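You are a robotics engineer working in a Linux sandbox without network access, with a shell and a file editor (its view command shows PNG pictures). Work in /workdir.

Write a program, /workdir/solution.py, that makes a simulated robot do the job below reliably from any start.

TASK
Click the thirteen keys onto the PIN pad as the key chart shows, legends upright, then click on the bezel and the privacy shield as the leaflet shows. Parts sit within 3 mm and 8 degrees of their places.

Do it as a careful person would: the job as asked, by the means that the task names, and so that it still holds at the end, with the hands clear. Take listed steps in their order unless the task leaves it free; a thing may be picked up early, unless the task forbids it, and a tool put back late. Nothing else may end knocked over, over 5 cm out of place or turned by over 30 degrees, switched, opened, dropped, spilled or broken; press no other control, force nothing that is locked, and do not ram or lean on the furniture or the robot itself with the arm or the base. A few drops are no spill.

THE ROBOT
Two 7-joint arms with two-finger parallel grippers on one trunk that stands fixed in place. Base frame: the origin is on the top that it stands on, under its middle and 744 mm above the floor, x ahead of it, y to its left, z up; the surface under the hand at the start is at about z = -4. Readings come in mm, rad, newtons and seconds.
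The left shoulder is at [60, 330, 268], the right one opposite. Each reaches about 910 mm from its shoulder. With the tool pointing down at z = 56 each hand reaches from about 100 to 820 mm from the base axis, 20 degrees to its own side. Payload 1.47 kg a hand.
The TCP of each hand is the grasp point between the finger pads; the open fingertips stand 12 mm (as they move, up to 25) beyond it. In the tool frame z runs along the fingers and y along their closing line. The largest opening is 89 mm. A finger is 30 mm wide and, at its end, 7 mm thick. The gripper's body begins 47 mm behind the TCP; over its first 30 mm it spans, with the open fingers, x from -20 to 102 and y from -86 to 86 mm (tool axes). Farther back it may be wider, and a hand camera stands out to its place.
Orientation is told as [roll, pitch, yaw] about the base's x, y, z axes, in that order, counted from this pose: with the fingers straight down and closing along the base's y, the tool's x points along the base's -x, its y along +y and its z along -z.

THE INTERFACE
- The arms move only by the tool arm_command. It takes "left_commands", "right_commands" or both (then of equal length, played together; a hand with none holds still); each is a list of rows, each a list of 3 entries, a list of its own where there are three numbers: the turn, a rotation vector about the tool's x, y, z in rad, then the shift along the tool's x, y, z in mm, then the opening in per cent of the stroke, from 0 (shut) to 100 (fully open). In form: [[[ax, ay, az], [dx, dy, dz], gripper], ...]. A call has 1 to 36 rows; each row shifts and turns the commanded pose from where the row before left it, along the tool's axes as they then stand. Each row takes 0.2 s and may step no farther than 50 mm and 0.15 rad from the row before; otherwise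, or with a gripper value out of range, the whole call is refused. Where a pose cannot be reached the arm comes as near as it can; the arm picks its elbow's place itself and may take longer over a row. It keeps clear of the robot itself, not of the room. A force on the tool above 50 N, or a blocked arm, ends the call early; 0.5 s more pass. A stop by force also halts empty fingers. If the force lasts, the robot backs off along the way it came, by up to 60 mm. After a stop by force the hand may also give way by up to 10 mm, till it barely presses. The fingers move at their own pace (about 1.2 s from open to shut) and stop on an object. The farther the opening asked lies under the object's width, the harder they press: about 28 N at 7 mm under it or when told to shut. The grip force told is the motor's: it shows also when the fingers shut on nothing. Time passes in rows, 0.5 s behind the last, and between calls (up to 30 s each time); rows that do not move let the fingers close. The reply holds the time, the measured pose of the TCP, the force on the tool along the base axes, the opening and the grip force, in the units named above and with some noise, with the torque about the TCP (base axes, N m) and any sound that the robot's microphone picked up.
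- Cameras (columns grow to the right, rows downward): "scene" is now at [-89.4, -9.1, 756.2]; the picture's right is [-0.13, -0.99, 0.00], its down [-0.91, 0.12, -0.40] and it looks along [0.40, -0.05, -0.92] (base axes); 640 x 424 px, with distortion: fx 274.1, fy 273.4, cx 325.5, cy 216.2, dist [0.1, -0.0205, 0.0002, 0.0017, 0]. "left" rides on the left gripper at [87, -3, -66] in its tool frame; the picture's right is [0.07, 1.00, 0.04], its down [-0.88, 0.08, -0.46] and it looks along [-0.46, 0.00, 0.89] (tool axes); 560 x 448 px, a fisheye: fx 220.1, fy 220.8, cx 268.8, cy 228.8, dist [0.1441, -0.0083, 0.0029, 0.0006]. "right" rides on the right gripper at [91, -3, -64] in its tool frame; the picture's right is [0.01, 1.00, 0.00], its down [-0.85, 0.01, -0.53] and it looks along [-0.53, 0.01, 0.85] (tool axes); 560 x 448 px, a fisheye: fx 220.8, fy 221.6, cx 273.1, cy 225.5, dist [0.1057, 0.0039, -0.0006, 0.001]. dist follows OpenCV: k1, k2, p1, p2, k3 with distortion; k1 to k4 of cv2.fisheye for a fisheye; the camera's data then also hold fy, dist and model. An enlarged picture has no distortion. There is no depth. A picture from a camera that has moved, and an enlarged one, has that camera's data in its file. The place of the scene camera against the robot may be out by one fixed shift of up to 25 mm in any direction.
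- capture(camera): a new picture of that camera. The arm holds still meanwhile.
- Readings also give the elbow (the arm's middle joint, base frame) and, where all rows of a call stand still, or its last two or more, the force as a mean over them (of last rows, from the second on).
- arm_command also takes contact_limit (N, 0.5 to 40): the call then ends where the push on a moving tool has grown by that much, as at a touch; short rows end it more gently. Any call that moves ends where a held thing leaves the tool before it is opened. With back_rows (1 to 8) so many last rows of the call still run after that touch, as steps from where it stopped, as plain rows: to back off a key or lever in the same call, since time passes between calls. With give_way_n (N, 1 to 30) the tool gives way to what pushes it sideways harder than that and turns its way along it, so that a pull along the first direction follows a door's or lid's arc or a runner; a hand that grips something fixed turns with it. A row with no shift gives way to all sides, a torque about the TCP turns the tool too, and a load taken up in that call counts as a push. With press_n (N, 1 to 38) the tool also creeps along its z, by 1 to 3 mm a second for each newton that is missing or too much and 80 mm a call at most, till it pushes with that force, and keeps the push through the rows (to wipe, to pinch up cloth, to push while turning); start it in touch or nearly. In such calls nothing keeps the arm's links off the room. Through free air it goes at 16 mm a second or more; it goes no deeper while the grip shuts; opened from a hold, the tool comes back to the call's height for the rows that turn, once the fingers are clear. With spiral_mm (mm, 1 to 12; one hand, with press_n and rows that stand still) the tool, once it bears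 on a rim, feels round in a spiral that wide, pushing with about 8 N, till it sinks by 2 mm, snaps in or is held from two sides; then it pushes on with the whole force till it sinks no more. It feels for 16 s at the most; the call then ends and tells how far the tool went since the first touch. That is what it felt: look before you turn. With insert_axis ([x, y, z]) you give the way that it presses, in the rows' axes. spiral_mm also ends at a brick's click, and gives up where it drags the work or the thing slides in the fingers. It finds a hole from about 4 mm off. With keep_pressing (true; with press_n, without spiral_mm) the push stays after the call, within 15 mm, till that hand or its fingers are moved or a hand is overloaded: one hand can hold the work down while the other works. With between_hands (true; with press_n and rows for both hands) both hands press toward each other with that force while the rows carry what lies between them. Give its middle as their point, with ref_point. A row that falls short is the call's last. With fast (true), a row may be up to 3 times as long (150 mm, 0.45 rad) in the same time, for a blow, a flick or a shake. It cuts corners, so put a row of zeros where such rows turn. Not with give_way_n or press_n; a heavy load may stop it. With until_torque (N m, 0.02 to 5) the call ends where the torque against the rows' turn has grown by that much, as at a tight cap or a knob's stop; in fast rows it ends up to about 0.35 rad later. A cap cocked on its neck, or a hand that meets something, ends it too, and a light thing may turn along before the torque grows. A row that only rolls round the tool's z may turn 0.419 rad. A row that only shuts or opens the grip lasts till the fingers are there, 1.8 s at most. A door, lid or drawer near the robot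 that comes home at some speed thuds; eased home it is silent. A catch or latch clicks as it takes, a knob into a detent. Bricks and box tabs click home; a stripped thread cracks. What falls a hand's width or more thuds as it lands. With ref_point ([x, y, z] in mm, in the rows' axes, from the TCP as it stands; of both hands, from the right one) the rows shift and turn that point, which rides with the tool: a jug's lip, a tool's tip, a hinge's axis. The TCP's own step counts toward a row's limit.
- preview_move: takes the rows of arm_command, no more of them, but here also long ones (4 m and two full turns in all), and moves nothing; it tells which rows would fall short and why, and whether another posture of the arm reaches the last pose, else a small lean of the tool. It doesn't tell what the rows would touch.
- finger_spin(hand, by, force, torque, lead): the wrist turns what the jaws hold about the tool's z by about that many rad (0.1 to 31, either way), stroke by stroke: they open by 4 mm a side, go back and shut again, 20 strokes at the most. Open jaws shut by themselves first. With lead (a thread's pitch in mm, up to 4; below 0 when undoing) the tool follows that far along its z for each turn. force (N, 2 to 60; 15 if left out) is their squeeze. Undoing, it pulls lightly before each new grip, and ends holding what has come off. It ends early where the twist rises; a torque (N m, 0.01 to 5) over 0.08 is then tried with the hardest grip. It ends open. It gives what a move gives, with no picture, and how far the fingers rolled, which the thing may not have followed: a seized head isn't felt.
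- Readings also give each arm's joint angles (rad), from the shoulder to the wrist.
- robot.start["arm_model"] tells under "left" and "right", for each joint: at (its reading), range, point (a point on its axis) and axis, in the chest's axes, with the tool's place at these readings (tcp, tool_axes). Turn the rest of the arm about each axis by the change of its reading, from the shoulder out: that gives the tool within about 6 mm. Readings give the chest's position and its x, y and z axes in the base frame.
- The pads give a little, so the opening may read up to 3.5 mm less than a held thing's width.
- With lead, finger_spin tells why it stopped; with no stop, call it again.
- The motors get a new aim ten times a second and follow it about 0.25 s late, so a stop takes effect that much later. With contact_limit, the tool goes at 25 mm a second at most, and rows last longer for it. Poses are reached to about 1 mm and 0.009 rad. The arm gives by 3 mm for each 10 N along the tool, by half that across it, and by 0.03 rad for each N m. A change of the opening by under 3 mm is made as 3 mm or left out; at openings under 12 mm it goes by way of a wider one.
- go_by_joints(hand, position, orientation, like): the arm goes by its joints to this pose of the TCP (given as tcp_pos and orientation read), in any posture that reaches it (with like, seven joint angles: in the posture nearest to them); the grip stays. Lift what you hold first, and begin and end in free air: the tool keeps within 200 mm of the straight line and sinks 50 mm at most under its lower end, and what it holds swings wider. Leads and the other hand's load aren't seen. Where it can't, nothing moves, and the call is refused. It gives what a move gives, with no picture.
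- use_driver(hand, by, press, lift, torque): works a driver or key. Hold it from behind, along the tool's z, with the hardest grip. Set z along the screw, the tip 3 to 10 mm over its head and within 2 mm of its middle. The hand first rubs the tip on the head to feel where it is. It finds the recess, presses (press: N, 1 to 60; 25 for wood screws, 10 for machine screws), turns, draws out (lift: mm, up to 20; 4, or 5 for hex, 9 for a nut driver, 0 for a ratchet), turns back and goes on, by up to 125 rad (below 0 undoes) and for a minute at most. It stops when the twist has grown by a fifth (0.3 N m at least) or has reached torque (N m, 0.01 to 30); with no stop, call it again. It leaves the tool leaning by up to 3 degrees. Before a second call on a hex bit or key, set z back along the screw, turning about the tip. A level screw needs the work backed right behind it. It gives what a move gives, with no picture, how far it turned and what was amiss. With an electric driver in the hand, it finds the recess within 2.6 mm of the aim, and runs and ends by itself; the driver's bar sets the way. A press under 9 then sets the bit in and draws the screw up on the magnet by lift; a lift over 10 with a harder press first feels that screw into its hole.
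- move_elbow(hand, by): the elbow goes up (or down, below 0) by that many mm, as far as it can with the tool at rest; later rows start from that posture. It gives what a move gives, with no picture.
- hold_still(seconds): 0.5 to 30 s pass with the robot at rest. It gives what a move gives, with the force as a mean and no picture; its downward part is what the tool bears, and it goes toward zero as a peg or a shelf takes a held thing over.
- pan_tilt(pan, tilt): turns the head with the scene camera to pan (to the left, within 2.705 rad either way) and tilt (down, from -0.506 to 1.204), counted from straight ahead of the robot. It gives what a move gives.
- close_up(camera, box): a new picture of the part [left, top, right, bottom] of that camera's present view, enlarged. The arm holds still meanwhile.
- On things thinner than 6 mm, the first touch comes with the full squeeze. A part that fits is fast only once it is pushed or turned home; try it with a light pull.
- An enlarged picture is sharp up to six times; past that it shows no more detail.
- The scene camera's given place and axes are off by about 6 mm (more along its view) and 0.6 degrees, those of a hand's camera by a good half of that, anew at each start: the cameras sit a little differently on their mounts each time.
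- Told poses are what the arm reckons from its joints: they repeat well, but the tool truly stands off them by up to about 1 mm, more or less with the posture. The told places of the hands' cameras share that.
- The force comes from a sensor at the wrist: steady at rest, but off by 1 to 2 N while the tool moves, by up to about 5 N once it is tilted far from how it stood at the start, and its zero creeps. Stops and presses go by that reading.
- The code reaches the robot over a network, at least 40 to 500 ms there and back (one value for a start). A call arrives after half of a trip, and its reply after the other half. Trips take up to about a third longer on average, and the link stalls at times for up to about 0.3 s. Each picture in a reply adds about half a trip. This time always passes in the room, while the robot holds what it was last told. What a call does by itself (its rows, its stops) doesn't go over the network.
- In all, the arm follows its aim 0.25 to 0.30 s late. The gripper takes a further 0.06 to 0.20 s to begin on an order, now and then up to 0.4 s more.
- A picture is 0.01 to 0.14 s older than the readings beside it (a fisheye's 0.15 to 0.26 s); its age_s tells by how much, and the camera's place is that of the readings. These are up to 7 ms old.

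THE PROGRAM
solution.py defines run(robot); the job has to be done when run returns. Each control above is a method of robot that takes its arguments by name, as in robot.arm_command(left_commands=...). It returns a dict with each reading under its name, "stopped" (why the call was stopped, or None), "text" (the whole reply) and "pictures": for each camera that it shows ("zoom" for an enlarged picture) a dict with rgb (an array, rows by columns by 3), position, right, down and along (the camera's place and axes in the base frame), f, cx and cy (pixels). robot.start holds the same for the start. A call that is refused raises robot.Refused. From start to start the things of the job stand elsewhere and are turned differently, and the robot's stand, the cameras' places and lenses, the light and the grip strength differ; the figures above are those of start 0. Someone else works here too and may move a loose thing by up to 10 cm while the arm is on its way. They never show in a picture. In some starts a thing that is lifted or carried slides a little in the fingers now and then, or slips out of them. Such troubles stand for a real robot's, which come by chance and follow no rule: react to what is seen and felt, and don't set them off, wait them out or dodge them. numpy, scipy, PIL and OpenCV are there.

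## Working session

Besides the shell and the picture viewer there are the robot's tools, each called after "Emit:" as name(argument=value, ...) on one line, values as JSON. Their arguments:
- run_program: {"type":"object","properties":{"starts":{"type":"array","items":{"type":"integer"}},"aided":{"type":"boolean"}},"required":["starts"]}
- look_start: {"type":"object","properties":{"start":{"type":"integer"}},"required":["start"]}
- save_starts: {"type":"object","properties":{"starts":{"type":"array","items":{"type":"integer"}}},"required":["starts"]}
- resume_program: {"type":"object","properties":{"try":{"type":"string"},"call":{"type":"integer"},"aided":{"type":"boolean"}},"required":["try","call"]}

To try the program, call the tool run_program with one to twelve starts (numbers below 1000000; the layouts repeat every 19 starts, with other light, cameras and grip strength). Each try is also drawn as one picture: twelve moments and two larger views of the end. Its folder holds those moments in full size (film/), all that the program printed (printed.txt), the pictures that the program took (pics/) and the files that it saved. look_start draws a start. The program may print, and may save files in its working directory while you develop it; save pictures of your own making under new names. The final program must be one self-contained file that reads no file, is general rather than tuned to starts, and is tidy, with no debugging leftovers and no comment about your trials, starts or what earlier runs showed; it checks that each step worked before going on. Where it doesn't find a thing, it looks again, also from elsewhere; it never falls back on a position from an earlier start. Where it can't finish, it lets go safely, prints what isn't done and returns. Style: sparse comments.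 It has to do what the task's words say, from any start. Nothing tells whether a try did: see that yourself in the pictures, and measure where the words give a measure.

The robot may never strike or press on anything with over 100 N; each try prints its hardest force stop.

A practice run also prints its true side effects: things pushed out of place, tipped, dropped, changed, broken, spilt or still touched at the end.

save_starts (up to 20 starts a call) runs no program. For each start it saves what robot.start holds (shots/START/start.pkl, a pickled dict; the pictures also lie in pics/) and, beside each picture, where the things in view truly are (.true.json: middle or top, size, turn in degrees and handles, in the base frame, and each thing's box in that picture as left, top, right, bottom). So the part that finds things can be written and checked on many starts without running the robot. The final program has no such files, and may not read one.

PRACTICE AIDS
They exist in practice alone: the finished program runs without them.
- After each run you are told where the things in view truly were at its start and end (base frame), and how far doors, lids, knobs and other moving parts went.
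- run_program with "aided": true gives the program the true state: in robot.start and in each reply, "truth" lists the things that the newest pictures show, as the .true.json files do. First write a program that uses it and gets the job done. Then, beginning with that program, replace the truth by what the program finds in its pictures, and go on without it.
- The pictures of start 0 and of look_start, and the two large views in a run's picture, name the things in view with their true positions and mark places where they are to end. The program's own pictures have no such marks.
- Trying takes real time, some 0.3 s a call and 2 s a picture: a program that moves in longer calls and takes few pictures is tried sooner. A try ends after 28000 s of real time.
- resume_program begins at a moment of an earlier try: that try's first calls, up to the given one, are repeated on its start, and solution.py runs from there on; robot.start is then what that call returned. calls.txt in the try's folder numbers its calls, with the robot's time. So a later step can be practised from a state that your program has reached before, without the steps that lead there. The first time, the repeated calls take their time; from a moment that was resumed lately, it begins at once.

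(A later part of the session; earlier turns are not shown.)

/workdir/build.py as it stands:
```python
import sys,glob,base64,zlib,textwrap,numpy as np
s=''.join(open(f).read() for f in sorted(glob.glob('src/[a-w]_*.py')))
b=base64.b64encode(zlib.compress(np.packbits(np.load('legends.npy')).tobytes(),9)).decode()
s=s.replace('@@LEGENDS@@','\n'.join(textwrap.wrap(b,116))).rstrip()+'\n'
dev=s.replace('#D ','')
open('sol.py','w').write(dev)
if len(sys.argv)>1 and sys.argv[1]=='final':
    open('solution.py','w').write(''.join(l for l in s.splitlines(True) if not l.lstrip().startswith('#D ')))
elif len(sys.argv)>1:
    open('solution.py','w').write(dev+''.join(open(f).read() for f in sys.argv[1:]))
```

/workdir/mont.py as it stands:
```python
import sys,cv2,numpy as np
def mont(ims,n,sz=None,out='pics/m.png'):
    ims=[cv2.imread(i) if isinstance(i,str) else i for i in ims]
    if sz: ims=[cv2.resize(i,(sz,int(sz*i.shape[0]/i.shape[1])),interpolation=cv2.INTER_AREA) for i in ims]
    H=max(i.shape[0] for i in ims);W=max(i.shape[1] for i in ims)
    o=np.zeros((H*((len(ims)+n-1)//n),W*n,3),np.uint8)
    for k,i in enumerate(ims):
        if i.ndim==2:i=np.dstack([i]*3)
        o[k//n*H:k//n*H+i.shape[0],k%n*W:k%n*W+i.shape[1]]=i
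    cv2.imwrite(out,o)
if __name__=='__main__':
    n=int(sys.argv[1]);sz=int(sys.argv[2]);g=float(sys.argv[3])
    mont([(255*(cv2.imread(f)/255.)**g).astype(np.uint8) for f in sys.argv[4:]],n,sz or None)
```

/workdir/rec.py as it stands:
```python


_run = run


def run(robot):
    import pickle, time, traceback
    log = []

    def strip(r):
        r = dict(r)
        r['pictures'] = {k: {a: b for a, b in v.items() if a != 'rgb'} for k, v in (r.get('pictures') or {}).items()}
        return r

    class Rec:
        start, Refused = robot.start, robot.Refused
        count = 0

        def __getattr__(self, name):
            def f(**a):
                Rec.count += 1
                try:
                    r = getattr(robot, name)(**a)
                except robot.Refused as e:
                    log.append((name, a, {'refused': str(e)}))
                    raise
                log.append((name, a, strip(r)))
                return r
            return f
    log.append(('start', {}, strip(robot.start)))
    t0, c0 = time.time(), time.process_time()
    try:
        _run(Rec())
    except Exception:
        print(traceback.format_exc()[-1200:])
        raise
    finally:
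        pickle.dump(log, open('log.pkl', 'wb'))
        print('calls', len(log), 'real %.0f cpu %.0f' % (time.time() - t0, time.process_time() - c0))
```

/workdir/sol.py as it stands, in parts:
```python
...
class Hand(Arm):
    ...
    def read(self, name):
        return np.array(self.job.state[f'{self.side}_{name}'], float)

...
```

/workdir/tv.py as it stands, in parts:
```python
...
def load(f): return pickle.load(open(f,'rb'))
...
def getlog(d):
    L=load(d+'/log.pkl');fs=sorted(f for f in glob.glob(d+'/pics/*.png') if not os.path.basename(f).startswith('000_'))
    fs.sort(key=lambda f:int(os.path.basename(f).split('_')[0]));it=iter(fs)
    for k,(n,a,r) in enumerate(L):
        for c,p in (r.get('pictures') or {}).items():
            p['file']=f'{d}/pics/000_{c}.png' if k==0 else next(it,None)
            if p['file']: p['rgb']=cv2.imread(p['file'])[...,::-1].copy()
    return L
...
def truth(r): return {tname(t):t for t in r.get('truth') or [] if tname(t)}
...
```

```bash
cd /workdir && rm -f .gitignore && python3 - <<'E'
s=open('rec.py').read()
s=s.replace('''    try:
        _run(Rec())
''','''    import io, contextlib
    out = io.StringIO()
    try:
        with contextlib.redirect_stdout(out):
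            _run(Rec())
''').replace('''        pickle.dump(log''','''        open('out.txt', 'w').write(out.getvalue())
        print(*[l for l in out.getvalue().splitlines() if l.startswith(('Stopped', 'Not '))])
        pickle.dump(log''')
open('rec.py','w').write(s)
E
python3 build.py rec.py
```

```text
(no output)
```

Emit:
run_program(starts=[1,2,3,4,5,6,7,8,19], aided=true)

```text
start 1: the program ran to its end; ended at 1157 s after 576 calls; force stops 0; side effects: none; picture: runs/012_start1/film.png
truly, at the start (base frame, mm): number one key middle [108.0, -71.0, 0.0], turned -1.0 degrees; number two key middle [106.0, -238.0, 0.0], turned -73.0 degrees; number three key middle [372.0, -175.0, 0.0], turned 130.0 degrees; number four key middle [468.0, 392.0, 0.0], turned 71.0 degrees; number five key middle [262.0, -122.0, 0.0], turned -96.0 degrees; number six key middle [377.0, 284.0, 0.0], turned -96.0 degrees; number seven key middle [431.0, -81.0, 0.0], turned -100.0 degrees; number eight key middle [297.0, 276.0, 0.0], turned -99.0 degrees; number nine key middle [483.0, 182.0, 0.0], turned 4.0 degrees; number zero key middle [248.0, 402.0, 0.0], turned -125.0 degrees; cancel key middle [426.0, -6.0, 0.0], turned 85.0 degrees; clear key middle [224.0, 209.0, 0.0], turned -44.0 degrees; enter key middle [498.0, -142.0, 0.0], turned 123.0 degrees; key bezel middle [198.0, 48.0, 2.0], turned 165.0 degrees; privacy shield middle [327.0, -59.0, 12.0], turned 173.0 degrees; key chart middle [600.0, 278.0, 127.0], turned -86.0 degrees
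truly, at the end (base frame, mm): number one key middle [380.0, 97.0, 31.0], turned -88.0 degrees; number two key middle [381.0, 75.0, 31.0], turned -88.0 degrees; number three key middle [382.0, 53.0, 31.0], turned -88.0 degrees; number four key middle [363.0, 97.0, 31.0], turned -88.0 degrees; number five key middle [364.0, 75.0, 31.0], turned -89.0 degrees; number six key middle [365.0, 53.0, 31.0], turned -88.0 degrees; number seven key middle [346.0, 96.0, 31.0], turned -87.0 degrees; number eight key middle [347.0, 74.0, 31.0], turned -87.0 degrees; number nine key middle [348.0, 52.0, 31.0], turned -89.0 degrees; number zero key middle [330.0, 74.0, 31.0], turned -88.0 degrees; cancel key middle [312.0, 95.0, 31.0], turned -88.0 degrees; clear key middle [313.0, 73.0, 31.0], turned -88.0 degrees; enter key middle [314.0, 51.0, 31.0], turned -88.0 degrees; key bezel middle [349.0, 74.0, 32.0], turned -88.0 degrees; privacy shield middle [354.0, 74.0, 48.0], turned -88.0 degrees; key chart middle [600.0, 278.0, 127.0], turned -86.0 degrees

calls 577 real 870 cpu 40

start 2: the program ran to its end; ended at 222 s after 112 calls; force stops 0; side effects: none; picture: runs/012_start2/film.png
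truly, at the start (base frame, mm): number one key middle [456.0, 46.0, 0.0], turned -88.0 degrees; number two key middle [345.0, -158.0, 0.0], turned -53.0 degrees; number three key middle [242.0, 291.0, 0.0], turned 117.0 degrees; number four key middle [471.0, -247.0, 0.0], turned -61.0 degrees; number five key middle [369.0, -191.0, 0.0], turned 100.0 degrees; number six key middle [271.0, 164.0, 0.0], turned -80.0 degrees; number seven key middle [424.0, -131.0, 0.0], turned 158.0 degrees; number eight key middle [216.0, -108.0, 0.0], turned -19.0 degrees; number nine key middle [322.0, 89.0, 0.0], turned 140.0 degrees; number zero key middle [281.0, 208.0, 0.0], turned 74.0 degrees; cancel key middle [302.0, -102.0, 0.0], turned 29.0 degrees; clear key middle [239.0, -296.0, 0.0], turned 154.0 degrees; enter key middle [388.0, 95.0, 0.0], turned 128.0 degrees; key bezel middle [357.0, 254.0, 2.0], turned 171.0 degrees; privacy shield middle [368.0, -264.0, 12.0], turned 92.0 degrees; pin pad leaflet middle [637.0, -185.0, 127.0], turned -88.0 degrees
truly, at the end (base frame, mm): number one key middle [456.0, 46.0, 0.0], turned -88.0 degrees; number two key middle [345.0, -158.0, 0.0], turned -53.0 degrees; number three key middle [242.0, 291.0, 0.0], turned 117.0 degrees; number four key middle [471.0, -247.0, 0.0], turned -61.0 degrees; number five key middle [369.0, -191.0, 0.0], turned 100.0 degrees; number six key middle [271.0, 164.0, 0.0], turned -80.0 degrees; number seven key middle [424.0, -131.0, 0.0], turned 158.0 degrees; number eight key middle [216.0, -108.0, 0.0], turned -19.0 degrees; number nine key middle [322.0, 89.0, 0.0], turned 140.0 degrees; number zero key middle [281.0, 208.0, 0.0], turned 74.0 degrees; cancel key middle [302.0, -102.0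, 0.0], turned 29.0 degrees; clear key middle [239.0, -296.0, 0.0], turned 154.0 degrees; enter key middle [388.0, 95.0, 0.0], turned 128.0 degrees; key bezel middle [357.0, 254.0, 2.0], turned 171.0 degrees; privacy shield middle [368.0, -264.0, 12.0], turned 92.0 degrees; key chart middle [610.0, 178.0, 127.0], turned -90.0 degrees
Stopped: the key 1 is out of reach. Not fitted: key 1, key 2, key 3, key 4, key 5, key 6, key 7, key 8, key 9, key 0, key CANCEL, key CLEAR, key ENTER, bezel, shield
calls 113 real 211 cpu 38

start 3: the program ran to its end; ended at 1758 s after 1149 calls; force stops 0; side effects: none; picture: runs/012_start3/film.png
truly, at the start (base frame, mm): number one key middle [309.0, 109.0, -1.0], turned 82.0 degrees; number two key middle [343.0, -308.0, -1.0], turned -33.0 degrees; number three key middle [410.0, -105.0, -1.0], turned 15.0 degrees; number four key middle [313.0, -126.0, -1.0], turned 123.0 degrees; number five key middle [207.0, -30.0, -1.0], turned -17.0 degrees; number six key middle [184.0, 27.0, -1.0], turned -171.0 degrees; number seven key middle [206.0, 137.0, -1.0], turned -65.0 degrees; number eight key middle [206.0, -185.0, -1.0], turned 120.0 degrees; number nine key middle [262.0, 140.0, -1.0], turned 32.0 degrees; number zero key middle [405.0, 105.0, -1.0], turned -68.0 degrees; cancel key middle [254.0, -103.0, -1.0], turned -166.0 degrees; clear key middle [448.0, -18.0, -1.0], turned -153.0 degrees; enter key middle [347.0, 141.0, -1.0], turned -44.0 degrees; key bezel middle [238.0, 279.0, 1.0], turned 33.0 degrees; privacy shield middle [448.0, -200.0, 11.0], turned 36.0 degrees; key chart middle [560.0, 196.0, 126.0], turned -72.0 degrees
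truly, at the end (base frame, mm): 
Stopped: the key 2 is nowhere to be seen. Not fitted: key 2, key 3, key 4, key 5, key 6, key 7, key 8, key 9, key 0, key CANCEL, key CLEAR, key ENTER, bezel, shield
calls 1150 real 1273 cpu 184

start 4: the program ran to its end; ended at 945 s after 501 calls; force stops 0; side effects: none; picture: runs/012_start4/film.png
truly, at the start (base frame, mm): number one key middle [310.0, 67.0, 1.0], turned -91.0 degrees; number two key middle [257.0, -339.0, 1.0], turned 79.0 degrees; number three key middle [451.0, -115.0, 1.0], turned 74.0 degrees; number four key middle [115.0, -99.0, 1.0], turned -8.0 degrees; number five key middle [340.0, -151.0, 1.0], turned -180.0 degrees; number six key middle [273.0, 162.0, 1.0], turned 18.0 degrees; number seven key middle [223.0, -138.0, 1.0], turned -97.0 degrees; number eight key middle [106.0, 95.0, 1.0], turned -91.0 degrees; number nine key middle [440.0, -35.0, 1.0], turned -30.0 degrees; cancel key middle [180.0, -152.0, 1.0], turned 21.0 degrees; clear key middle [280.0, 127.0, 1.0], turned -18.0 degrees; enter key middle [212.0, 61.0, 1.0], turned -99.0 degrees; key bezel middle [119.0, 211.0, 4.0], turned -65.0 degrees; privacy shield middle [389.0, -443.0, 14.0], turned -168.0 degrees; carton of lens covers middle [682.0, -459.0, 133.0], turned -91.0 degrees; carton of light guides middle [682.0, -455.0, 78.0], turned -86.0 degrees
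truly, at the end (base frame, mm): number one key middle [314.0, -8.0, 32.0], turned -76.0 degrees; number two key middle [319.0, -30.0, 32.0], turned -79.0 degrees; number three key middle [325.0, -51.0, 32.0], turned -76.0 degrees; number four key middle [298.0, -12.0, 32.0], turned -76.0 degrees; number five key middle [303.0, -34.0, 32.0], turned -74.0 degrees; number six key middle [308.0, -55.0, 32.0], turned -77.0 degrees; number seven key middle [281.0, -16.0, 32.0], turned -75.0 degrees; number eight key middle [286.0, -38.0, 32.0], turned -76.0 degrees; number nine key middle [292.0, -59.0, 32.0], turned -76.0 degrees; number zero key middle [270.0, -42.0, 32.0], turned -76.0 degrees; cancel key middle [248.0, -25.0, 32.0], turned -75.0 degrees; clear key middle [253.0, -46.0, 32.0], turned -75.0 degrees; enter key middle [259.0, -67.0, 32.0], turned -77.0 degrees; key bezel middle [119.0, 211.0, 4.0], turned -65.0 degrees; privacy shield middle [389.0, -443.0, 14.0], turned -168.0 degrees
Stopped: the bezel is out of reach. Not fitted: bezel, shield
calls 502 real 731 cpu 51

start 5: the program ran to its end; ended at 955 s after 529 calls; force stops 0; side effects: none; picture: runs/012_start5/film.png
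truly, at the start (base frame, mm): number one key middle [132.0, 169.0, 2.0], turned -110.0 degrees; number two key middle [199.0, -258.0, 2.0], turned 46.0 degrees; number three key middle [422.0, -202.0, 2.0], turned 83.0 degrees; number four key middle [373.0, 8.0, 2.0], turned 105.0 degrees; number five key middle [216.0, -216.0, 2.0], turned 68.0 degrees; number six key middle [350.0, -268.0, 2.0], turned 111.0 degrees; number seven key middle [244.0, -392.0, 2.0], turned 117.0 degrees; number eight key middle [323.0, 81.0, 2.0], turned -161.0 degrees; number nine key middle [269.0, 123.0, 2.0], turned 151.0 degrees; number zero key middle [219.0, -80.0, 2.0], turned 140.0 degrees; cancel key middle [468.0, -134.0, 2.0], turned -40.0 degrees; clear key middle [445.0, 174.0, 2.0], turned -84.0 degrees; enter key middle [470.0, -199.0, 2.0], turned -42.0 degrees; key bezel middle [171.0, 58.0, 4.0], turned 165.0 degrees; privacy shield middle [391.0, -341.0, 14.0], turned -61.0 degrees; carton of lens covers middle [595.0, -624.0, 134.0], turned -104.0 degrees
truly, at the end (base frame, mm): number one key middle [360.0, -86.0, 33.0], turned -93.0 degrees; number two key middle [359.0, -108.0, 33.0], turned -93.0 degrees; number three key middle [358.0, -130.0, 33.0], turned -93.0 degrees; number four key middle [343.0, -85.0, 33.0], turned -91.0 degrees; number five key middle [342.0, -107.0, 33.0], turned -93.0 degrees; number six key middle [341.0, -129.0, 33.0], turned -92.0 degrees; number seven key middle [326.0, -84.0, 33.0], turned -92.0 degrees; number eight key middle [325.0, -106.0, 33.0], turned -93.0 degrees; number nine key middle [324.0, -128.0, 33.0], turned -91.0 degrees; number zero key middle [308.0, -106.0, 33.0], turned -93.0 degrees; cancel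 key middle [292.0, -83.0, 33.0], turned -92.0 degrees; clear key middle [291.0, -105.0, 33.0], turned -92.0 degrees; enter key middle [290.0, -127.0, 33.0], turned -93.0 degrees; key bezel middle [327.0, -107.0, 34.0], turned -93.0 degrees; privacy shield middle [332.0, -107.0, 50.0], turned -93.0 degrees; pin pad leaflet middle [610.0, -283.0, 129.0], turned -91.0 degrees

calls 530 real 748 cpu 40

start 6: the program ran to its end; ended at 975 s after 548 calls; force stops 0; side effects: none; picture: runs/012_start6/film.png
truly, at the start (base frame, mm): number one key middle [48.0, 182.0, 0.0], turned -54.0 degrees; number two key middle [362.0, 439.0, 0.0], turned -15.0 degrees; number three key middle [213.0, 10.0, 0.0], turned -69.0 degrees; number four key middle [303.0, -275.0, 0.0], turned 137.0 degrees; number five key middle [185.0, 214.0, 0.0], turned -135.0 degrees; number six key middle [284.0, 441.0, 0.0], turned 172.0 degrees; number seven key middle [384.0, -14.0, 0.0], turned 111.0 degrees; number eight key middle [198.0, 61.0, 0.0], turned 136.0 degrees; number nine key middle [296.0, 276.0, 0.0], turned 23.0 degrees; number zero key middle [471.0, 218.0, 0.0], turned -134.0 degrees; cancel key middle [285.0, 52.0, 0.0], turned -80.0 degrees; clear key middle [234.0, 296.0, 0.0], turned 89.0 degrees; enter key middle [122.0, 35.0, 0.0], turned 136.0 degrees; key bezel middle [413.0, 284.0, 3.0], turned -97.0 degrees; privacy shield middle [393.0, -153.0, 13.0], turned -47.0 degrees; key chart middle [600.0, 294.0, 127.0], turned -90.0 degrees
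truly, at the end (base frame, mm): number one key middle [347.0, 163.0, 31.0], turned -86.0 degrees; number two key middle [347.0, 141.0, 31.0], turned -89.0 degrees; number three key middle [348.0, 119.0, 31.0], turned -87.0 degrees; number four key middle [330.0, 162.0, 31.0], turned -92.0 degrees; number five key middle [330.0, 140.0, 31.0], turned -88.0 degrees; number six key middle [331.0, 118.0, 31.0], turned -90.0 degrees; number seven key middle [313.0, 162.0, 31.0], turned -89.0 degrees; number eight key middle [313.0, 140.0, 31.0], turned -87.0 degrees; number nine key middle [314.0, 118.0, 31.0], turned -89.0 degrees; number zero key middle [296.0, 140.0, 31.0], turned -88.0 degrees; cancel key middle [279.0, 161.0, 31.0], turned -86.0 degrees; clear key middle [279.0, 139.0, 31.0], turned -86.0 degrees; enter key middle [280.0, 117.0, 31.0], turned -90.0 degrees; key bezel middle [315.0, 140.0, 33.0], turned -88.0 degrees; privacy shield middle [320.0, 140.0, 49.0], turned -88.0 degrees; key chart middle [600.0, 294.0, 127.0], turned -90.0 degrees
truly, parts that move: first receipt printer turns from 0 (shut) to 40 (open) degrees: -0 at the start, -0 to -0 on the way, -0 at the end

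calls 549 real 755 cpu 42

start 7: the program ran to its end; ended at 283 s after 151 calls; force stops 0; side effects: none; picture: runs/012_start7/film.png
truly, at the start (base frame, mm): number one key middle [93.0, 5.0, -2.0], turned -105.0 degrees; number two key middle [314.0, -299.0, -2.0], turned -37.0 degrees; number three key middle [141.0, 284.0, -2.0], turned 30.0 degrees; number four key middle [464.0, -286.0, -2.0], turned -13.0 degrees; number five key middle [451.0, -118.0, -2.0], turned 82.0 degrees; number six key middle [409.0, -321.0, -2.0], turned -35.0 degrees; number seven key middle [123.0, 217.0, -2.0], turned 176.0 degrees; number eight key middle [160.0, 168.0, -2.0], turned 120.0 degrees; number nine key middle [420.0, 72.0, -2.0], turned 35.0 degrees; number zero key middle [228.0, 286.0, -2.0], turned 89.0 degrees; cancel key middle [185.0, -95.0, -2.0], turned -38.0 degrees; clear key middle [373.0, -197.0, -2.0], turned -92.0 degrees; enter key middle [235.0, -190.0, -2.0], turned 32.0 degrees; key bezel middle [261.0, 164.0, 1.0], turned -144.0 degrees; privacy shield middle [284.0, -394.0, 11.0], turned -36.0 degrees; key chart middle [549.0, 240.0, 125.0], turned -65.0 degrees
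truly, at the end (base frame, mm): number one key middle [93.0, 5.0, -2.0], turned -105.0 degrees; number two key middle [314.0, -299.0, -2.0], turned -37.0 degrees; number three key middle [141.0, 284.0, -2.0], turned 30.0 degrees; number four key middle [464.0, -286.0, -2.0], turned -13.0 degrees; number five key middle [451.0, -118.0, -2.0], turned 82.0 degrees; number six key middle [409.0, -321.0, -2.0], turned -35.0 degrees; number seven key middle [123.0, 217.0, -2.0], turned 176.0 degrees; number eight key middle [160.0, 168.0, -2.0], turned 120.0 degrees; number nine key middle [420.0, 72.0, -2.0], turned 35.0 degrees; number zero key middle [228.0, 286.0, -2.0], turned 89.0 degrees; cancel key middle [185.0, -95.0, -2.0], turned -38.0 degrees; clear key middle [373.0, -197.0, -2.0], turned -92.0 degrees; enter key middle [235.0, -190.0, -2.0], turned 32.0 degrees; key bezel middle [261.0, 164.0, 1.0], turned -144.0 degrees; privacy shield middle [284.0, -394.0, 11.0], turned -36.0 degrees
Stopped: the key 1 has been moved. Not fitted: key 1, key 2, key 3, key 4, key 5, key 6, key 7, key 8, key 9, key 0, key CANCEL, key CLEAR, key ENTER, bezel, shield
calls 152 real 230 cpu 35

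start 8: the program ran to its end; ended at 611 s after 342 calls; force stops 0; side effects: none; picture: runs/012_start8/film.png
truly, at the start (base frame, mm): number one key middle [212.0, 266.0, 2.0], turned 91.0 degrees; number two key middle [247.0, -321.0, 2.0], turned 163.0 degrees; number three key middle [202.0, -1.0, 2.0], turned -143.0 degrees; number four key middle [211.0, 355.0, 2.0], turned -144.0 degrees; number five key middle [205.0, 70.0, 2.0], turned -60.0 degrees; number six key middle [384.0, 145.0, 2.0], turned -62.0 degrees; number seven key middle [287.0, -401.0, 2.0], turned 157.0 degrees; number eight key middle [148.0, 199.0, 2.0], turned -105.0 degrees; number nine key middle [442.0, -13.0, 2.0], turned -138.0 degrees; number zero key middle [223.0, -98.0, 2.0], turned -29.0 degrees; cancel key middle [147.0, 20.0, 2.0], turned -138.0 degrees; clear key middle [220.0, -218.0, 2.0], turned -151.0 degrees; enter key middle [241.0, 138.0, 2.0], turned -91.0 degrees; key bezel middle [338.0, -143.0, 4.0], turned -88.0 degrees; privacy shield middle [374.0, -296.0, 14.0], turned 14.0 degrees; pin pad leaflet middle [563.0, -213.0, 129.0], turned -93.0 degrees
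truly, at the end (base frame, mm): number one key middle [357.0, 30.0, 33.0], turned -94.0 degrees; number two key middle [355.0, 8.0, 33.0], turned -94.0 degrees; number three key middle [354.0, -14.0, 33.0], turned -95.0 degrees; number four key middle [340.0, 31.0, 33.0], turned -95.0 degrees; number five key middle [338.0, 9.0, 33.0], turned -94.0 degrees; number six key middle [337.0, -13.0, 33.0], turned -93.0 degrees; number seven key middle [323.0, 32.0, 33.0], turned -96.0 degrees; number eight key middle [322.0, 10.0, 33.0], turned -94.0 degrees; number nine key middle [442.0, -13.0, 2.0], turned -138.0 degrees; number zero key middle [223.0, -98.0, 2.0], turned -29.0 degrees; cancel key middle [147.0, 20.0, 2.0], turned -138.0 degrees; clear key middle [220.0, -218.0, 2.0], turned -151.0 degrees; enter key middle [241.0, 138.0, 2.0], turned -91.0 degrees; key bezel middle [338.0, -143.0, 4.0], turned -88.0 degrees; privacy shield middle [374.0, -296.0, 14.0], turned 14.0 degrees; pin pad leaflet middle [563.0, -213.0, 129.0], turned -93.0 degrees
Stopped: the key 9 is out of reach. Not fitted: key 9, key 0, key CANCEL, key CLEAR, key ENTER, bezel, shield
calls 343 real 488 cpu 46

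start 19: the program ran to its end; ended at 592 s after 329 calls; force stops 0; side effects: none; picture: runs/012_start19/film.png
truly, at the start (base frame, mm): number one key middle [470.0, 181.0, 5.0], turned -147.0 degrees; number two key middle [368.0, -236.0, 5.0], turned 117.0 degrees; number three key middle [300.0, 130.0, 5.0], turned 169.0 degrees; number four key middle [382.0, -155.0, 5.0], turned -3.0 degrees; number five key middle [167.0, 273.0, 5.0], turned -23.0 degrees; number six key middle [189.0, 121.0, 5.0], turned 24.0 degrees; number seven key middle [143.0, 38.0, 5.0], turned 155.0 degrees; number eight key middle [210.0, -154.0, 5.0], turned 157.0 degrees; number nine key middle [296.0, -123.0, 5.0], turned -91.0 degrees; number zero key middle [261.0, 119.0, 5.0], turned 125.0 degrees; cancel key middle [289.0, 179.0, 5.0], turned 89.0 degrees; clear key middle [313.0, -330.0, 5.0], turned -87.0 degrees; enter key middle [177.0, -179.0, 5.0], turned -154.0 degrees; key bezel middle [111.0, -56.0, 8.0], turned 78.0 degrees; privacy shield middle [389.0, 170.0, 18.0], turned 76.0 degrees; key chart middle [613.0, 193.0, 132.0], turned -93.0 degrees
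truly, at the end (base frame, mm): number one key middle [351.0, 17.0, 36.0], turned -94.0 degrees; number two key middle [349.0, -5.0, 36.0], turned -94.0 degrees; number three key middle [348.0, -27.0, 36.0], turned -94.0 degrees; number four key middle [334.0, 18.0, 36.0], turned -94.0 degrees; number five key middle [167.0, 273.0, 5.0], turned -23.0 degrees; number six key middle [189.0, 121.0, 5.0], turned 24.0 degrees; number seven key middle [143.0, 38.0, 5.0], turned 155.0 degrees; number eight key middle [210.0, -154.0, 5.0], turned 157.0 degrees; number nine key middle [296.0, -123.0, 5.0], turned -91.0 degrees; number zero key middle [261.0, 119.0, 5.0], turned 125.0 degrees; cancel key middle [289.0, 179.0, 5.0], turned 89.0 degrees; clear key middle [313.0, -330.0, 5.0], turned -87.0 degrees; enter key middle [177.0, -179.0, 5.0], turned -154.0 degrees; key bezel middle [111.0, -56.0, 8.0], turned 78.0 degrees; privacy shield middle [389.0, 170.0, 18.0], turned 76.0 degrees; key chart middle [613.0, 193.0, 132.0], turned -93.0 degrees
Stopped: the key 5 has been moved. Not fitted: key 5, key 6, key 7, key 8, key 9, key 0, key CANCEL, key CLEAR, key ENTER, bezel, shield
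calls 330 real 455 cpu 40
```

```bash
cd /workdir && for s in 1 2 3 4 5 6 7 8 19; do echo "== $s"; grep -E "SETBACK|STOPPED|HEARD|mount" runs/012_start$s/out.txt | cut -c1-170 | sed -E 's/mount \[[^]]*\]//; s/\[\[.*//' | head -12; done; cat runs/012_*/out.txt | grep -E "^  proud" | awk '{print $4}' | sort | uniq -c;  cat runs/012_*/out.txt | grep -E "^  insert" | awk '{print $2,$3}' | sort | uniq -c
```

```text
== 1
right  rms 0.48 touch -1.9 pad [347.1  74.2  24.2] 
left  rms 0.31 touch 0.3 pad [346.8  74.1  23.9] 
  STOPPED stopped in row 2 (right hand): the held thing left the tool; the commanded pose is now the 1153.2
== 2
right  rms 0.4 touch -2.3 pad [340.1 -13.   24. ] 
left  rms 0.33 touch 2.7 pad [339.7 -12.9  23.9] 
SETBACK the key 1 is out of reach 219.9
SETBACK the key 1 is out of reach 219.9
SETBACK the key 1 is out of reach 219.9
SETBACK the key 1 is out of reach 219.9
SETBACK the key 1 is out of reach 219.9
SETBACK the key 1 is out of reach 219.9
== 3
right  rms 0.52 touch -3.9 pad [316.6 -12.   23.4] 
left  rms 0.3 touch -4.5 pad [316.2 -11.6  23.1] 
  STOPPED stopped in row 11 (right hand): the held thing left the tool; the commanded pose is now th 282.5
SETBACK the right arm was stopped on its way 284.2
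SETBACK the key 2 is nowhere to be seen 553.0
SETBACK the key 2 is nowhere to be seen 871.0
SETBACK the key 2 is nowhere to be seen 1164.8
SETBACK the key 2 is nowhere to be seen 1459.6
SETBACK the key 2 is nowhere to be seen 1757.4
== 4
right  rms 0.5 touch -1.1 pad [286.6 -37.6  25.8] 
left  rms 0.38 touch 8.6 pad [287.5 -37.7  25.9] 
SETBACK the bezel is out of reach 944.9
SETBACK the bezel is out of reach 944.9
SETBACK the bezel is out of reach 944.9
SETBACK the bezel is out of reach 944.9
SETBACK the bezel is out of reach 944.9
SETBACK the bezel is out of reach 944.9
== 5
right  rms 0.52 touch -2.5 pad [ 325.7 -106.8   26.1] 
left  rms 0.37 touch -1.7 pad [ 325.8 -106.7   26.2] 
  proud 1.4 press 24 [ 0.9 -0.3 -1.5] [-4.1 -6.4 31. ] 72.9 1   STOPPED stopped in row 3 (right hand): the held thing left the tool; the commanded pose is now the 949.9
== 6
right  rms 0.77 touch -3.6 pad [314.2 139.4  24.9] 
left  rms 0.46 touch 5.3 pad [313.4 140.2  24.6] 
  proud 1.3 press 24 [ 0.4 -0.4 -3. ] [-0.7 -5.1 25.2] 76.4 1   STOPPED stopped in row 5 (right hand): the held thing left the tool; the commanded pose is now the 971.2
== 7
right  rms 0.35 touch 1.8 pad [323.5 -26.   22.3] 
left  rms 0.28 touch 2.2 pad [324.  -26.5  22.7] 
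SETBACK the key 1 has been moved 192.0
SETBACK the key 1 has been moved 211.6
SETBACK the key 1 has been moved 228.8
SETBACK the key 1 has been moved 246.5
SETBACK the key 1 has been moved 263.7
SETBACK the key 1 has been moved 281.2
== 8
right  rms 0.31 touch 0.4 pad [321.5  10.1  26.3] 
left  rms 0.45 touch 2.4 pad [322.   11.   25.9] 
SETBACK the key 9 is out of reach 601.1
SETBACK the key 9 is out of reach 601.1
SETBACK the key 9 is out of reach 601.1
SETBACK the key 9 is out of reach 601.1
SETBACK the key 9 is out of reach 601.1
SETBACK the key 9 is out of reach 601.1
== 19
right  rms 0.39 touch -5.3 pad [315.7  -2.2  30.6] 
left  rms 0.4 touch 3.8 pad [315.2  -2.6  30. ] 
SETBACK the key 5 has been moved 453.4
SETBACK the key 5 has been moved 479.9
SETBACK the key 5 has been moved 506.3
SETBACK the key 5 has been moved 532.7
SETBACK the key 5 has been moved 560.2
SETBACK the key 5 has been moved 589.3
     68 10
      1 17
      2 24
      1 (-1.2, 0)
     71 (0, 0)
      1 (1.2, 0)
```

```bash
cd /workdir && python3 - <<'E'
from tv import *
L=load('runs/012_start3/log.pkl');st={};last=None
for k,(n,a,r) in enumerate(L):
    st.update(r)
    if 270<st['t']<300 or k==len(L)-1:
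        t=truth(r).get('2');print(k,n,len(a.get('right_commands',[])),st['t'],st['right_tcp_pos'],st['right_finger_gap'],t and (t['centre'],t['yaw'],t['tilt']),r.get('heard'))
E
grep -A8 -m1 "key 1 plan" runs/012_start7/out.txt | cut -c1-150;grep -B12 -m2 "SETBACK" runs/012_start19/out.txt | cut -c1-150;  grep -E "^  proud" runs/012_start6/out.txt | cut -c1-100; grep -B3 -A2 "insert (1.2" runs/012_*/out.txt | cut -c1-150; grep -h "hold change" runs/012_*/out.txt | tr -d '[]' | awk '{if ($3*$3+$4*$4+$5*$5>1.2 || $8*$8>3) print}'
```

```text
148 arm_command 15 271.4 [343.9, -307.7, 49.9] 23.9 ([343.0, -308.0, -1.0], -33.0, 0) None
149 close_up 0 271.4 [343.9, -307.7, 49.9] 23.9 ([343.0, -308.0, -1.0], -33.0, 0) None
150 arm_command 1 272.7 [343.8, -308.9, 49.9] 23.9 ([343.0, -308.0, -1.0], -33.0, 0) None
151 arm_command 10 275.4 [343.6, -308.7, 25.2] 23.9 ([343.0, -308.0, -1.0], -33.0, 0) None
152 arm_command 1 276.8 [343.5, -308.6, 25.1] 12.0 ([343.0, -308.0, -1.0], -33.0, 0) None
153 arm_command 2 277.9 [343.6, -308.7, 37.5] 12.0 ([344.0, -308.0, 11.0], -33.0, 0) None
154 arm_command 4 279.4 [342.9, -308.7, 108.6] 12.0 ([343.0, -308.0, 82.0], -34.0, 0) None
155 preview_move 11 279.4 [342.9, -308.7, 108.6] 12.0 ([343.0, -308.0, 82.0], -34.0, 0) None
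156 arm_command 11 282.5 [350.5, -10.2, 107.2] 0.0 ([377.0, -95.0, 1.0], 103.0, 157) None
157 arm_command 5 284.2 [350.4, -9.7, 152.2] 0.0 None None
158 go_by_joints 0 285.7 [350.5, -9.6, 152.4] 0.0 None None
159 preview_move 18 285.7 [350.5, -9.6, 152.4] 0.0 None None
160 arm_command 18 290.2 [300.0, -0.0, 299.9] 88.8 None None
161 capture 0 290.2 [300.0, -0.0, 299.9] 88.8 None None
162 go_by_joints 0 291.9 [300.2, -0.1, 300.0] 88.8 None None
163 preview_move 5 291.9 [300.2, -0.1, 300.0] 88.8 None None
164 arm_command 5 293.8 [377.4, -102.7, 219.8] 88.8 None None
165 close_up 0 293.8 [377.4, -102.7, 219.8] 88.8 None None
166 preview_move 6 293.8 [377.4, -102.7, 219.8] 88.8 None None
167 arm_command 6 297.2 [521.0, 28.1, 220.2] 88.8 None None
168 close_up 0 297.2 [521.0, 28.1, 220.2] 88.8 None None
169 preview_move 13 297.2 [521.0, 28.1, 220.2] 88.8 None None
1149 close_up 0 1757.4 [395.3, -398.7, 496.9] 88.8 None None
key 1 plan right w 17 cost 10.0 park 0 [93.  6. -7.] [205.   0.  -7.] t 181.7
  examine right [93.  6. -7.] {} 1
SETBACK the key 1 has been moved 192.0
  search bezel 0.25 [ 15. -49.  -7.]
  search shield 0.32 [ 24. -55.  -7.]
  examine right [90.  5. -7.] {'1': 0.95} 4
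key 1 plan right w 17 cost 10.0 park 0 [93.  5. -7.] [205.   0.  -7.] t 201.7
  examine right [93.  5. -7.] {} 1
SETBACK the key 1 has been moved 211.6
  preview: right hand would fall short: row 13 (row 13: the arm would meet the robot's body; short by 81.0 mm and 0.0 rad; no clear posture reaches th
  preview: right hand would fall short: row 21 (row 21: the arm would meet the robot's body; short by 79.0 mm and 0.0 rad; no clear posture reaches th
key 5 plan right w 17 cost 3.0 park 1 [168. 274.   0.] None t 434.4
  preview: right hand would fall short: row 11 (row 11: the arm would meet the robot's body; short by 71.0 mm and 0.0 rad; no clear posture reaches th
  preview: right hand would fall short: row 13 (row 13: the arm would meet the robot's body; short by 71.0 mm and 0.0 rad; no clear posture reaches th
  preview: right hand would fall short: row 21 (row 21: the arm would meet the robot's body; short by 70.0 mm and 0.0 rad; no clear posture reaches th
key 5 plan right w 17 cost 3.0 park 1 [168. 274.   0.] None t 434.4
  preview: right hand would fall short: row 11 (row 11: the arm would meet the robot's body; short by 76.0 mm and 0.017 rad; no clear posture reaches 
  preview: right hand would fall short: row 13 (row 13: the arm would meet the robot's body; short by 82.0 mm and 0.017 rad; no clear posture reaches 
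  preview: right hand would fall short: row 22 (row 22: the arm would meet the robot's body; short by 80.0 mm and 0.0 rad; no clear posture reaches th
key 5 plan left w 12 cost 10.0 park 0 [168. 274.   0.] [205.  50.   0.] t 434.4
  examine left [168. 274.   0.] {} 1
SETBACK the key 5 has been moved 453.4
  examine left [590.   2.   0.] {} 1
  examine left [170. 274.   0.] {'5': 0.97} 0
key 5 plan right w 17 cost 0.0 park 1 [167. 274.   0.] None t 465.3
  preview: right hand would fall short: row 31, 32 (row 31: the arm would meet the robot's body; short by 17.0 mm and 0.017 rad; no clear posture reac
key 5 plan right w 17 cost 3.0 park 1 [167. 274.   0.] None t 470.2
  preview: right hand would fall short: row 31, 32 (row 31: the arm would meet the robot's body; short by 16.0 mm and 0.017 rad; no clear posture reac
key 5 plan right w 17 cost 3.0 park 1 [167. 274.   0.] None t 470.2
  preview: right hand would fall short: row 32, 33 (row 32: the arm would meet the robot's body; short by 17.0 mm and 0.017 rad; no clear posture reac
key 5 plan left w 12 cost 10.0 park 0 [167. 274.   0.] [205.  50.   0.] t 470.2
  examine left [167. 274.   0.] {} 1
SETBACK the key 5 has been moved 479.9
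  proud 0.8 press 10 [-0.3 -0.3 -0.7] [-1.8  0.5 11.2] 0.0 1 after -0.5
  proud 0.8 press 10 [-0.4  0.3 -0.6] [ 0.3  2.3 10.7] 0.0 1 after -0.3
  proud 0.8 press 10 [ 0.2 -0.5 -0.4] [-2.9  2.2 11.7] 0.0 1 after -0.2
  proud 0.7 press 10 [ 0.4 -0.3 -0.8] [-0.7 -4.1 10.8] 0.0 1 after -0.6
  proud 0.8 press 10 [ 0.4 -0.3 -0.7] [ 0.7 -2.1  9.8] 0.0 1 after -0.5
  proud 1.0 press 10 [ 0.2  0.8 -0.4] [-2.1  2.1 10.2] 0.0 1 after -0.3
  proud 0.7 press 10 [ 0.  -0.2 -0.5] [-1.9  0.8 11.2] 0.0 1 after -0.3
  proud 0.9 press 10 [ 0.3 -0.3 -0.5] [-0.8  0.5  8.7] 0.0 1 after -0.3
  proud 1.0 press 10 [ 0.4 -0.1 -0.5] [-0.5  1.6  9.3] 0.0 1 after -0.2
  proud 0.7 press 10 [-0.3 -0.3 -0.6] [ 0.7 -3.5 10.7] 0.0 1 after -0.4
  proud 1.0 press 10 [ 0.5 -0.  -0.5] [-0.3 -4.4 10.6] 0.0 1 after -0.3
  proud 1.0 press 10 [-0.7  0.6 -0.3] [ 0.6 -2.6  9.9] 0.0 1 after -0.0
  proud 1.1 press 10 [-0.3 -0.2 -0.4] [-0.2 -4.   9.5] 0.0 1 after -0.2
  proud 0.8 press 10 [ 0.2  0.1 -0.8] [0.7 0.3 5.6] 64.0 1 after -0.3
  proud 1.3 press 24 [ 0.4 -0.4 -3. ] [-0.7 -5.1 25.2] 76.4 1   STOPPED stopped in row 5 (right hand
runs/012_start6/out.txt-  picked [410.6 284.9  -6.1] gap 76.0 off [-0.3 -0.1  0.7]
runs/012_start6/out.txt-  hold change [ 0.  -0.3 -0.1] [-0.3 -0.1 -0.3]
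runs/012_start6/out.txt-  insert (0, 0) [ 0.5 -0.5 -7.8] [ 0.1  0.4 -0.1]
runs/012_start6/out.txt:  insert (1.2, 0) [-0.3  0.2 -8.1] [-0.8  0.4  0.8]
runs/012_start6/out.txt-  insert (-1.2, 0) [ 1.1 -0.3 -0.6] [-0.2  0.6  1.3]
runs/012_start6/out.txt-  proud 0.8 press 10 [ 0.2  0.1 -0.8] [0.7 0.3 5.6] 64.0 1 after -0.3
  hold change -1.8  0.3 -0.  0. 0. 0.
  hold change  1.5  0.1 -0.1  0.1  0.  -0.1
  hold change -1.2  0.6  0.  -0.  0.  0.
  hold change -1.5  0.   0.  0. 0. 0.
  hold change -1.8 -0.  -0.  0. 0. 0.
  hold change -1.5  0.3  0.   0. -0. -4.
  hold change -0.   1.2  0.   0. -0. -2.
  hold change  1.2 -0.3  0.   0.  0. -0.
  hold change  0.1 -0.6 -0.  -0.  0.  5.
  hold change -1.8  0.  -0.  -0. -0.  2.
  hold change -1.2  0.6  0.  -0.  0.  0.
  hold change -0.3 -0.   0.  -0. -0.  3.
  hold change -1.2  0.   0.   0. -0.  0.
  hold change 0.9 0.  0.  -0. -0. -2.
```

```bash
cd /workdir && cat >> tv.py <<'E'
def at(L,t,name='close_up'):
    st={}
    for k,(n,a,r) in enumerate(L):
        st.update(r)
        if n==name and st['t']>=t: return k
def pic(L,k): return next(iter(L[k][2]['pictures'].values()))
def gam(p,g=.7): return (255*(p['rgb'][...,::-1]/255.)**g).astype(np.uint8)
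E
python3 - <<'E'
from tv import *
ims=[]
for s,ts in((3,[293]),(7,[182,195]),(19,[435]),(0,[400])):
    L=getlog(f'runs/012_start{s}' if s else 'runs/007_start0')
    for t in ts: k=at(L,t);print(s,k);ims.append(gam(pic(L,k)))
    if s==3: ims.append(gam(pic(L,161)))
mont(ims,3,420)
E
```

```text
3 165
7 97
7 105
19 234
0 227
```

View /workdir/pics/m.png

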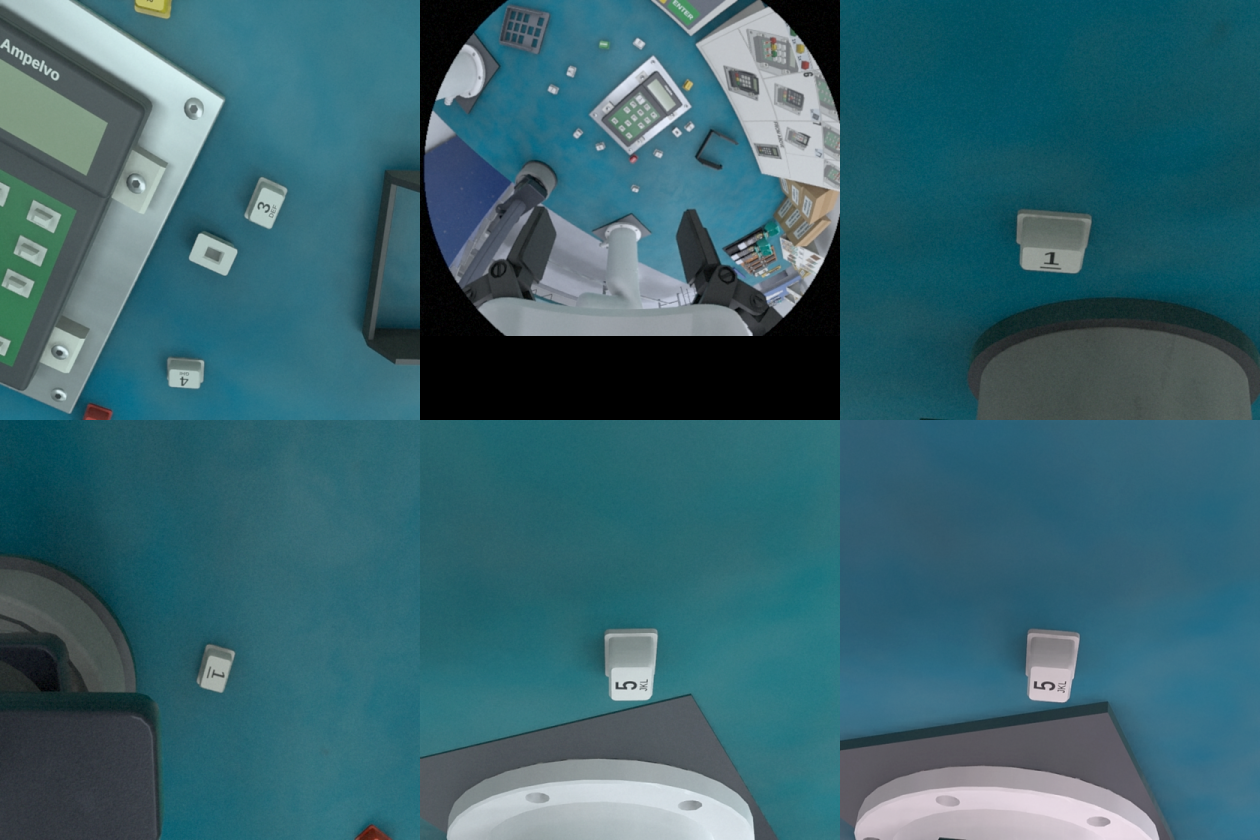

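```bash
cd /workdir && cat > t10.py <<'E'
from tv import *
import sys
def hist(d,nm):
    L=load(d+'/log.pkl');st={};last=None
    for k,(n,a,r) in enumerate(L):
        st.update(r);t=truth(r).get(nm)
        if t and n=='arm_command':
            h='left' if 'left_commands' in a else 'right'
            c=(t['centre'],t['yaw'],t['tilt'])
            if c!=last: print(nm,k,h[0],a.get('press_n') or '',st['t'],st[h+'_tcp_pos'],round(np.degrees(st[h+'_orientation'][2]),1),st[h+'_finger_gap'],*c,r.get('heard') or '')
            last=c
if __name__=='__main__':
    for nm in sys.argv[2:]: hist(sys.argv[1],nm)
E
python3 t10.py runs/012_start6 4 CLEAR bezel| cut -c1-120; python3 t10.py runs/012_start4 2 | tail -7
```

```text
4 2 r  7.0 [374.7, -116.3, 341.0] -47.9 88.8 [303.0, -275.0, 0.0] 137.0 0 
4 221 r  393.5 [303.5, -275.1, 26.5] -133.9 17.2 [303.0, -275.0, 0.0] 136.0 0 
4 222 r  394.7 [303.5, -275.1, 38.0] -133.9 17.2 [303.0, -275.0, 12.0] 136.0 0 
4 223 r  396.2 [303.4, -274.7, 109.4] -133.9 17.2 [303.0, -275.0, 83.0] 136.0 0 
4 225 r  400.6 [333.3, 161.6, 109.2] 0.4 16.8 [333.0, 162.0, 83.0] -89.0 0 
4 226 r  402.9 [330.7, 161.0, 77.4] 0.8 16.8 [330.0, 162.0, 51.0] -89.0 1 
4 228 r  404.3 [329.3, 161.4, 73.0] 0.8 16.8 [329.0, 162.0, 47.0] -89.0 1 
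4 229 r  405.9 [329.1, 160.4, 66.1] 0.8 16.8 [328.0, 161.0, 40.0] -89.0 1 
4 230 r  409.2 [329.6, 161.5, 62.1] 0.9 16.8 [329.0, 162.0, 36.0] -89.0 1 
4 231 r  410.5 [328.6, 160.4, 62.0] 0.4 28.8 [330.0, 162.0, 32.0] -92.0 0 
4 235 r  418.2 [326.2, 161.1, 62.6] 0.3 0.0 [330.0, 163.0, 32.0] -92.0 0 
4 236 r 10 419.9 [326.3, 161.1, 61.1] 0.3 0.0 [330.0, 162.0, 31.0] -92.0 0 snap
CLEAR 2 r  7.0 [374.7, -116.3, 341.0] -47.9 88.8 [234.0, 296.0, 0.0] 89.0 0 
CLEAR 441 r  771.2 [240.0, 296.0, 27.7] 177.6 16.8 [234.0, 296.0, 0.0] 88.0 0 
CLEAR 442 r  772.5 [240.6, 296.4, 40.2] 177.6 16.8 [235.0, 297.0, 12.0] 88.0 0 
CLEAR 443 r  774.1 [240.3, 295.2, 109.7] 177.5 16.8 [234.0, 296.0, 82.0] 88.0 0 
CLEAR 445 r  779.7 [274.2, 138.4, 109.3] 0.8 16.8 [278.0, 139.0, 82.0] -89.0 0 
CLEAR 446 r  782.0 [274.1, 139.4, 78.5] 0.6 16.8 [278.0, 140.0, 51.0] -89.0 1 
CLEAR 448 r  783.5 [274.3, 138.5, 73.7] 0.7 16.8 [278.0, 139.0, 46.0] -89.0 1 
CLEAR 449 r  785.1 [274.2, 139.0, 67.4] 0.6 16.8 [278.0, 139.0, 40.0] -89.0 1 
CLEAR 450 r  788.9 [275.4, 138.8, 62.0] 0.5 16.8 [279.0, 139.0, 35.0] -89.0 0 
CLEAR 451 r  790.2 [273.7, 138.9, 61.8] 0.5 28.8 [279.0, 139.0, 32.0] -86.0 0 
CLEAR 455 r  797.8 [274.7, 139.5, 62.5] 0.5 0.0 [280.0, 139.0, 32.0] -86.0 0 
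CLEAR 456 r 10 799.5 [274.5, 139.4, 61.2] 0.4 0.0 [279.0, 139.0, 31.0] -86.0 0 snap
CLEAR 477 r  839.2 [279.7, 117.8, 61.9] 0.8 28.8 [280.0, 139.0, 31.0] -86.0 0 
CLEAR 478 r  840.5 [279.8, 117.2, 75.4] 0.8 28.8 [279.0, 139.0, 31.0] -86.0 0 
bezel 2 r  7.0 [374.7, -116.3, 341.0] -47.9 88.8 [413.0, 284.0, 3.0] -97.0 0 
bezel 493 l  871.9 [414.9, 284.3, 19.5] 172.2 76.0 [413.0, 285.0, 3.0] -97.0 0 
bezel 494 l  873.3 [414.6, 284.3, 31.7] 172.3 76.0 [413.0, 285.0, 15.0] -97.0 0 
bezel 495 l  874.8 [414.3, 284.4, 109.3] 172.3 76.0 [412.0, 285.0, 92.0] -97.0 0 
bezel 497 l  877.0 [317.4, 139.6, 109.2] -178.7 76.0 [315.0, 139.0, 92.0] -88.0 0 
bezel 498 l  879.5 [318.2, 140.7, 75.9] -178.8 76.0 [316.0, 141.0, 59.0] -88.0 0 
bezel 500 l  880.8 [317.4, 139.7, 73.0] -179.3 76.0 [316.0, 140.0, 56.0] -89.0 0 
bezel 501 l  882.3 [317.7, 139.9, 66.2] -179.3 76.0 [316.0, 140.0, 49.0] -89.0 0 
bezel 502 l  886.0 [317.9, 140.2, 58.1] -179.3 76.0 [316.0, 140.0, 41.0] -89.0 0 
bezel 503 l  887.8 [317.8, 140.3, 73.0] -179.3 76.0 [316.0, 140.0, 56.0] -89.0 0 
bezel 504 l  888.7 [318.8, 139.3, 71.7] -179.3 76.0 [317.0, 139.0, 55.0] -89.0 0 
bezel 505 l  890.0 [318.9, 139.4, 66.5] -179.3 76.0 [317.0, 139.0, 50.0] -89.0 0 
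bezel 506 l  894.3 [318.3, 139.5, 58.4] -179.3 76.0 [316.0, 140.0, 41.0] -89.0 1 
bezel 507 l  896.0 [318.5, 139.4, 72.3] -179.3 76.0 [317.0, 140.0, 55.0] -89.0 0 
bezel 508 l  897.0 [316.6, 139.8, 72.7] -179.3 76.0 [315.0, 140.0, 56.0] -89.0 0 
bezel 509 l  898.5 [316.5, 139.7, 66.1] -179.3 76.0 [315.0, 140.0, 49.0] -89.0 0 
bezel 510 l  905.4 [317.3, 140.0, 50.9] -179.2 76.0 [315.0, 140.0, 34.0] -89.0 0 
bezel 516 l 10 916.7 [315.4, 140.3, 60.3] 163.4 64.0 [315.0, 140.0, 33.0] -88.0 0 snap
2 176 l  351.4 [320.8, -30.3, 78.3] 14.1 16.8 [321.0, -30.0, 52.0] -76.0 0 
2 178 l  353.1 [318.6, -30.1, 74.2] 14.2 16.8 [318.0, -30.0, 47.0] -76.0 0 
2 179 l  354.7 [318.8, -30.3, 68.1] 14.2 16.8 [318.0, -30.0, 41.0] -76.0 0 
2 180 l  358.4 [319.8, -30.2, 62.8] 14.2 16.8 [319.0, -30.0, 36.0] -76.0 0 
2 181 l  359.9 [318.7, -29.6, 63.1] 14.2 28.8 [319.0, -29.0, 34.0] -79.0 0 
2 185 l  367.6 [314.9, -30.6, 63.5] 14.2 0.0 [319.0, -30.0, 34.0] -79.0 0 
2 186 l 10 369.5 [315.2, -30.6, 62.1] 14.1 0.0 [319.0, -30.0, 32.0] -79.0 0 snap
```

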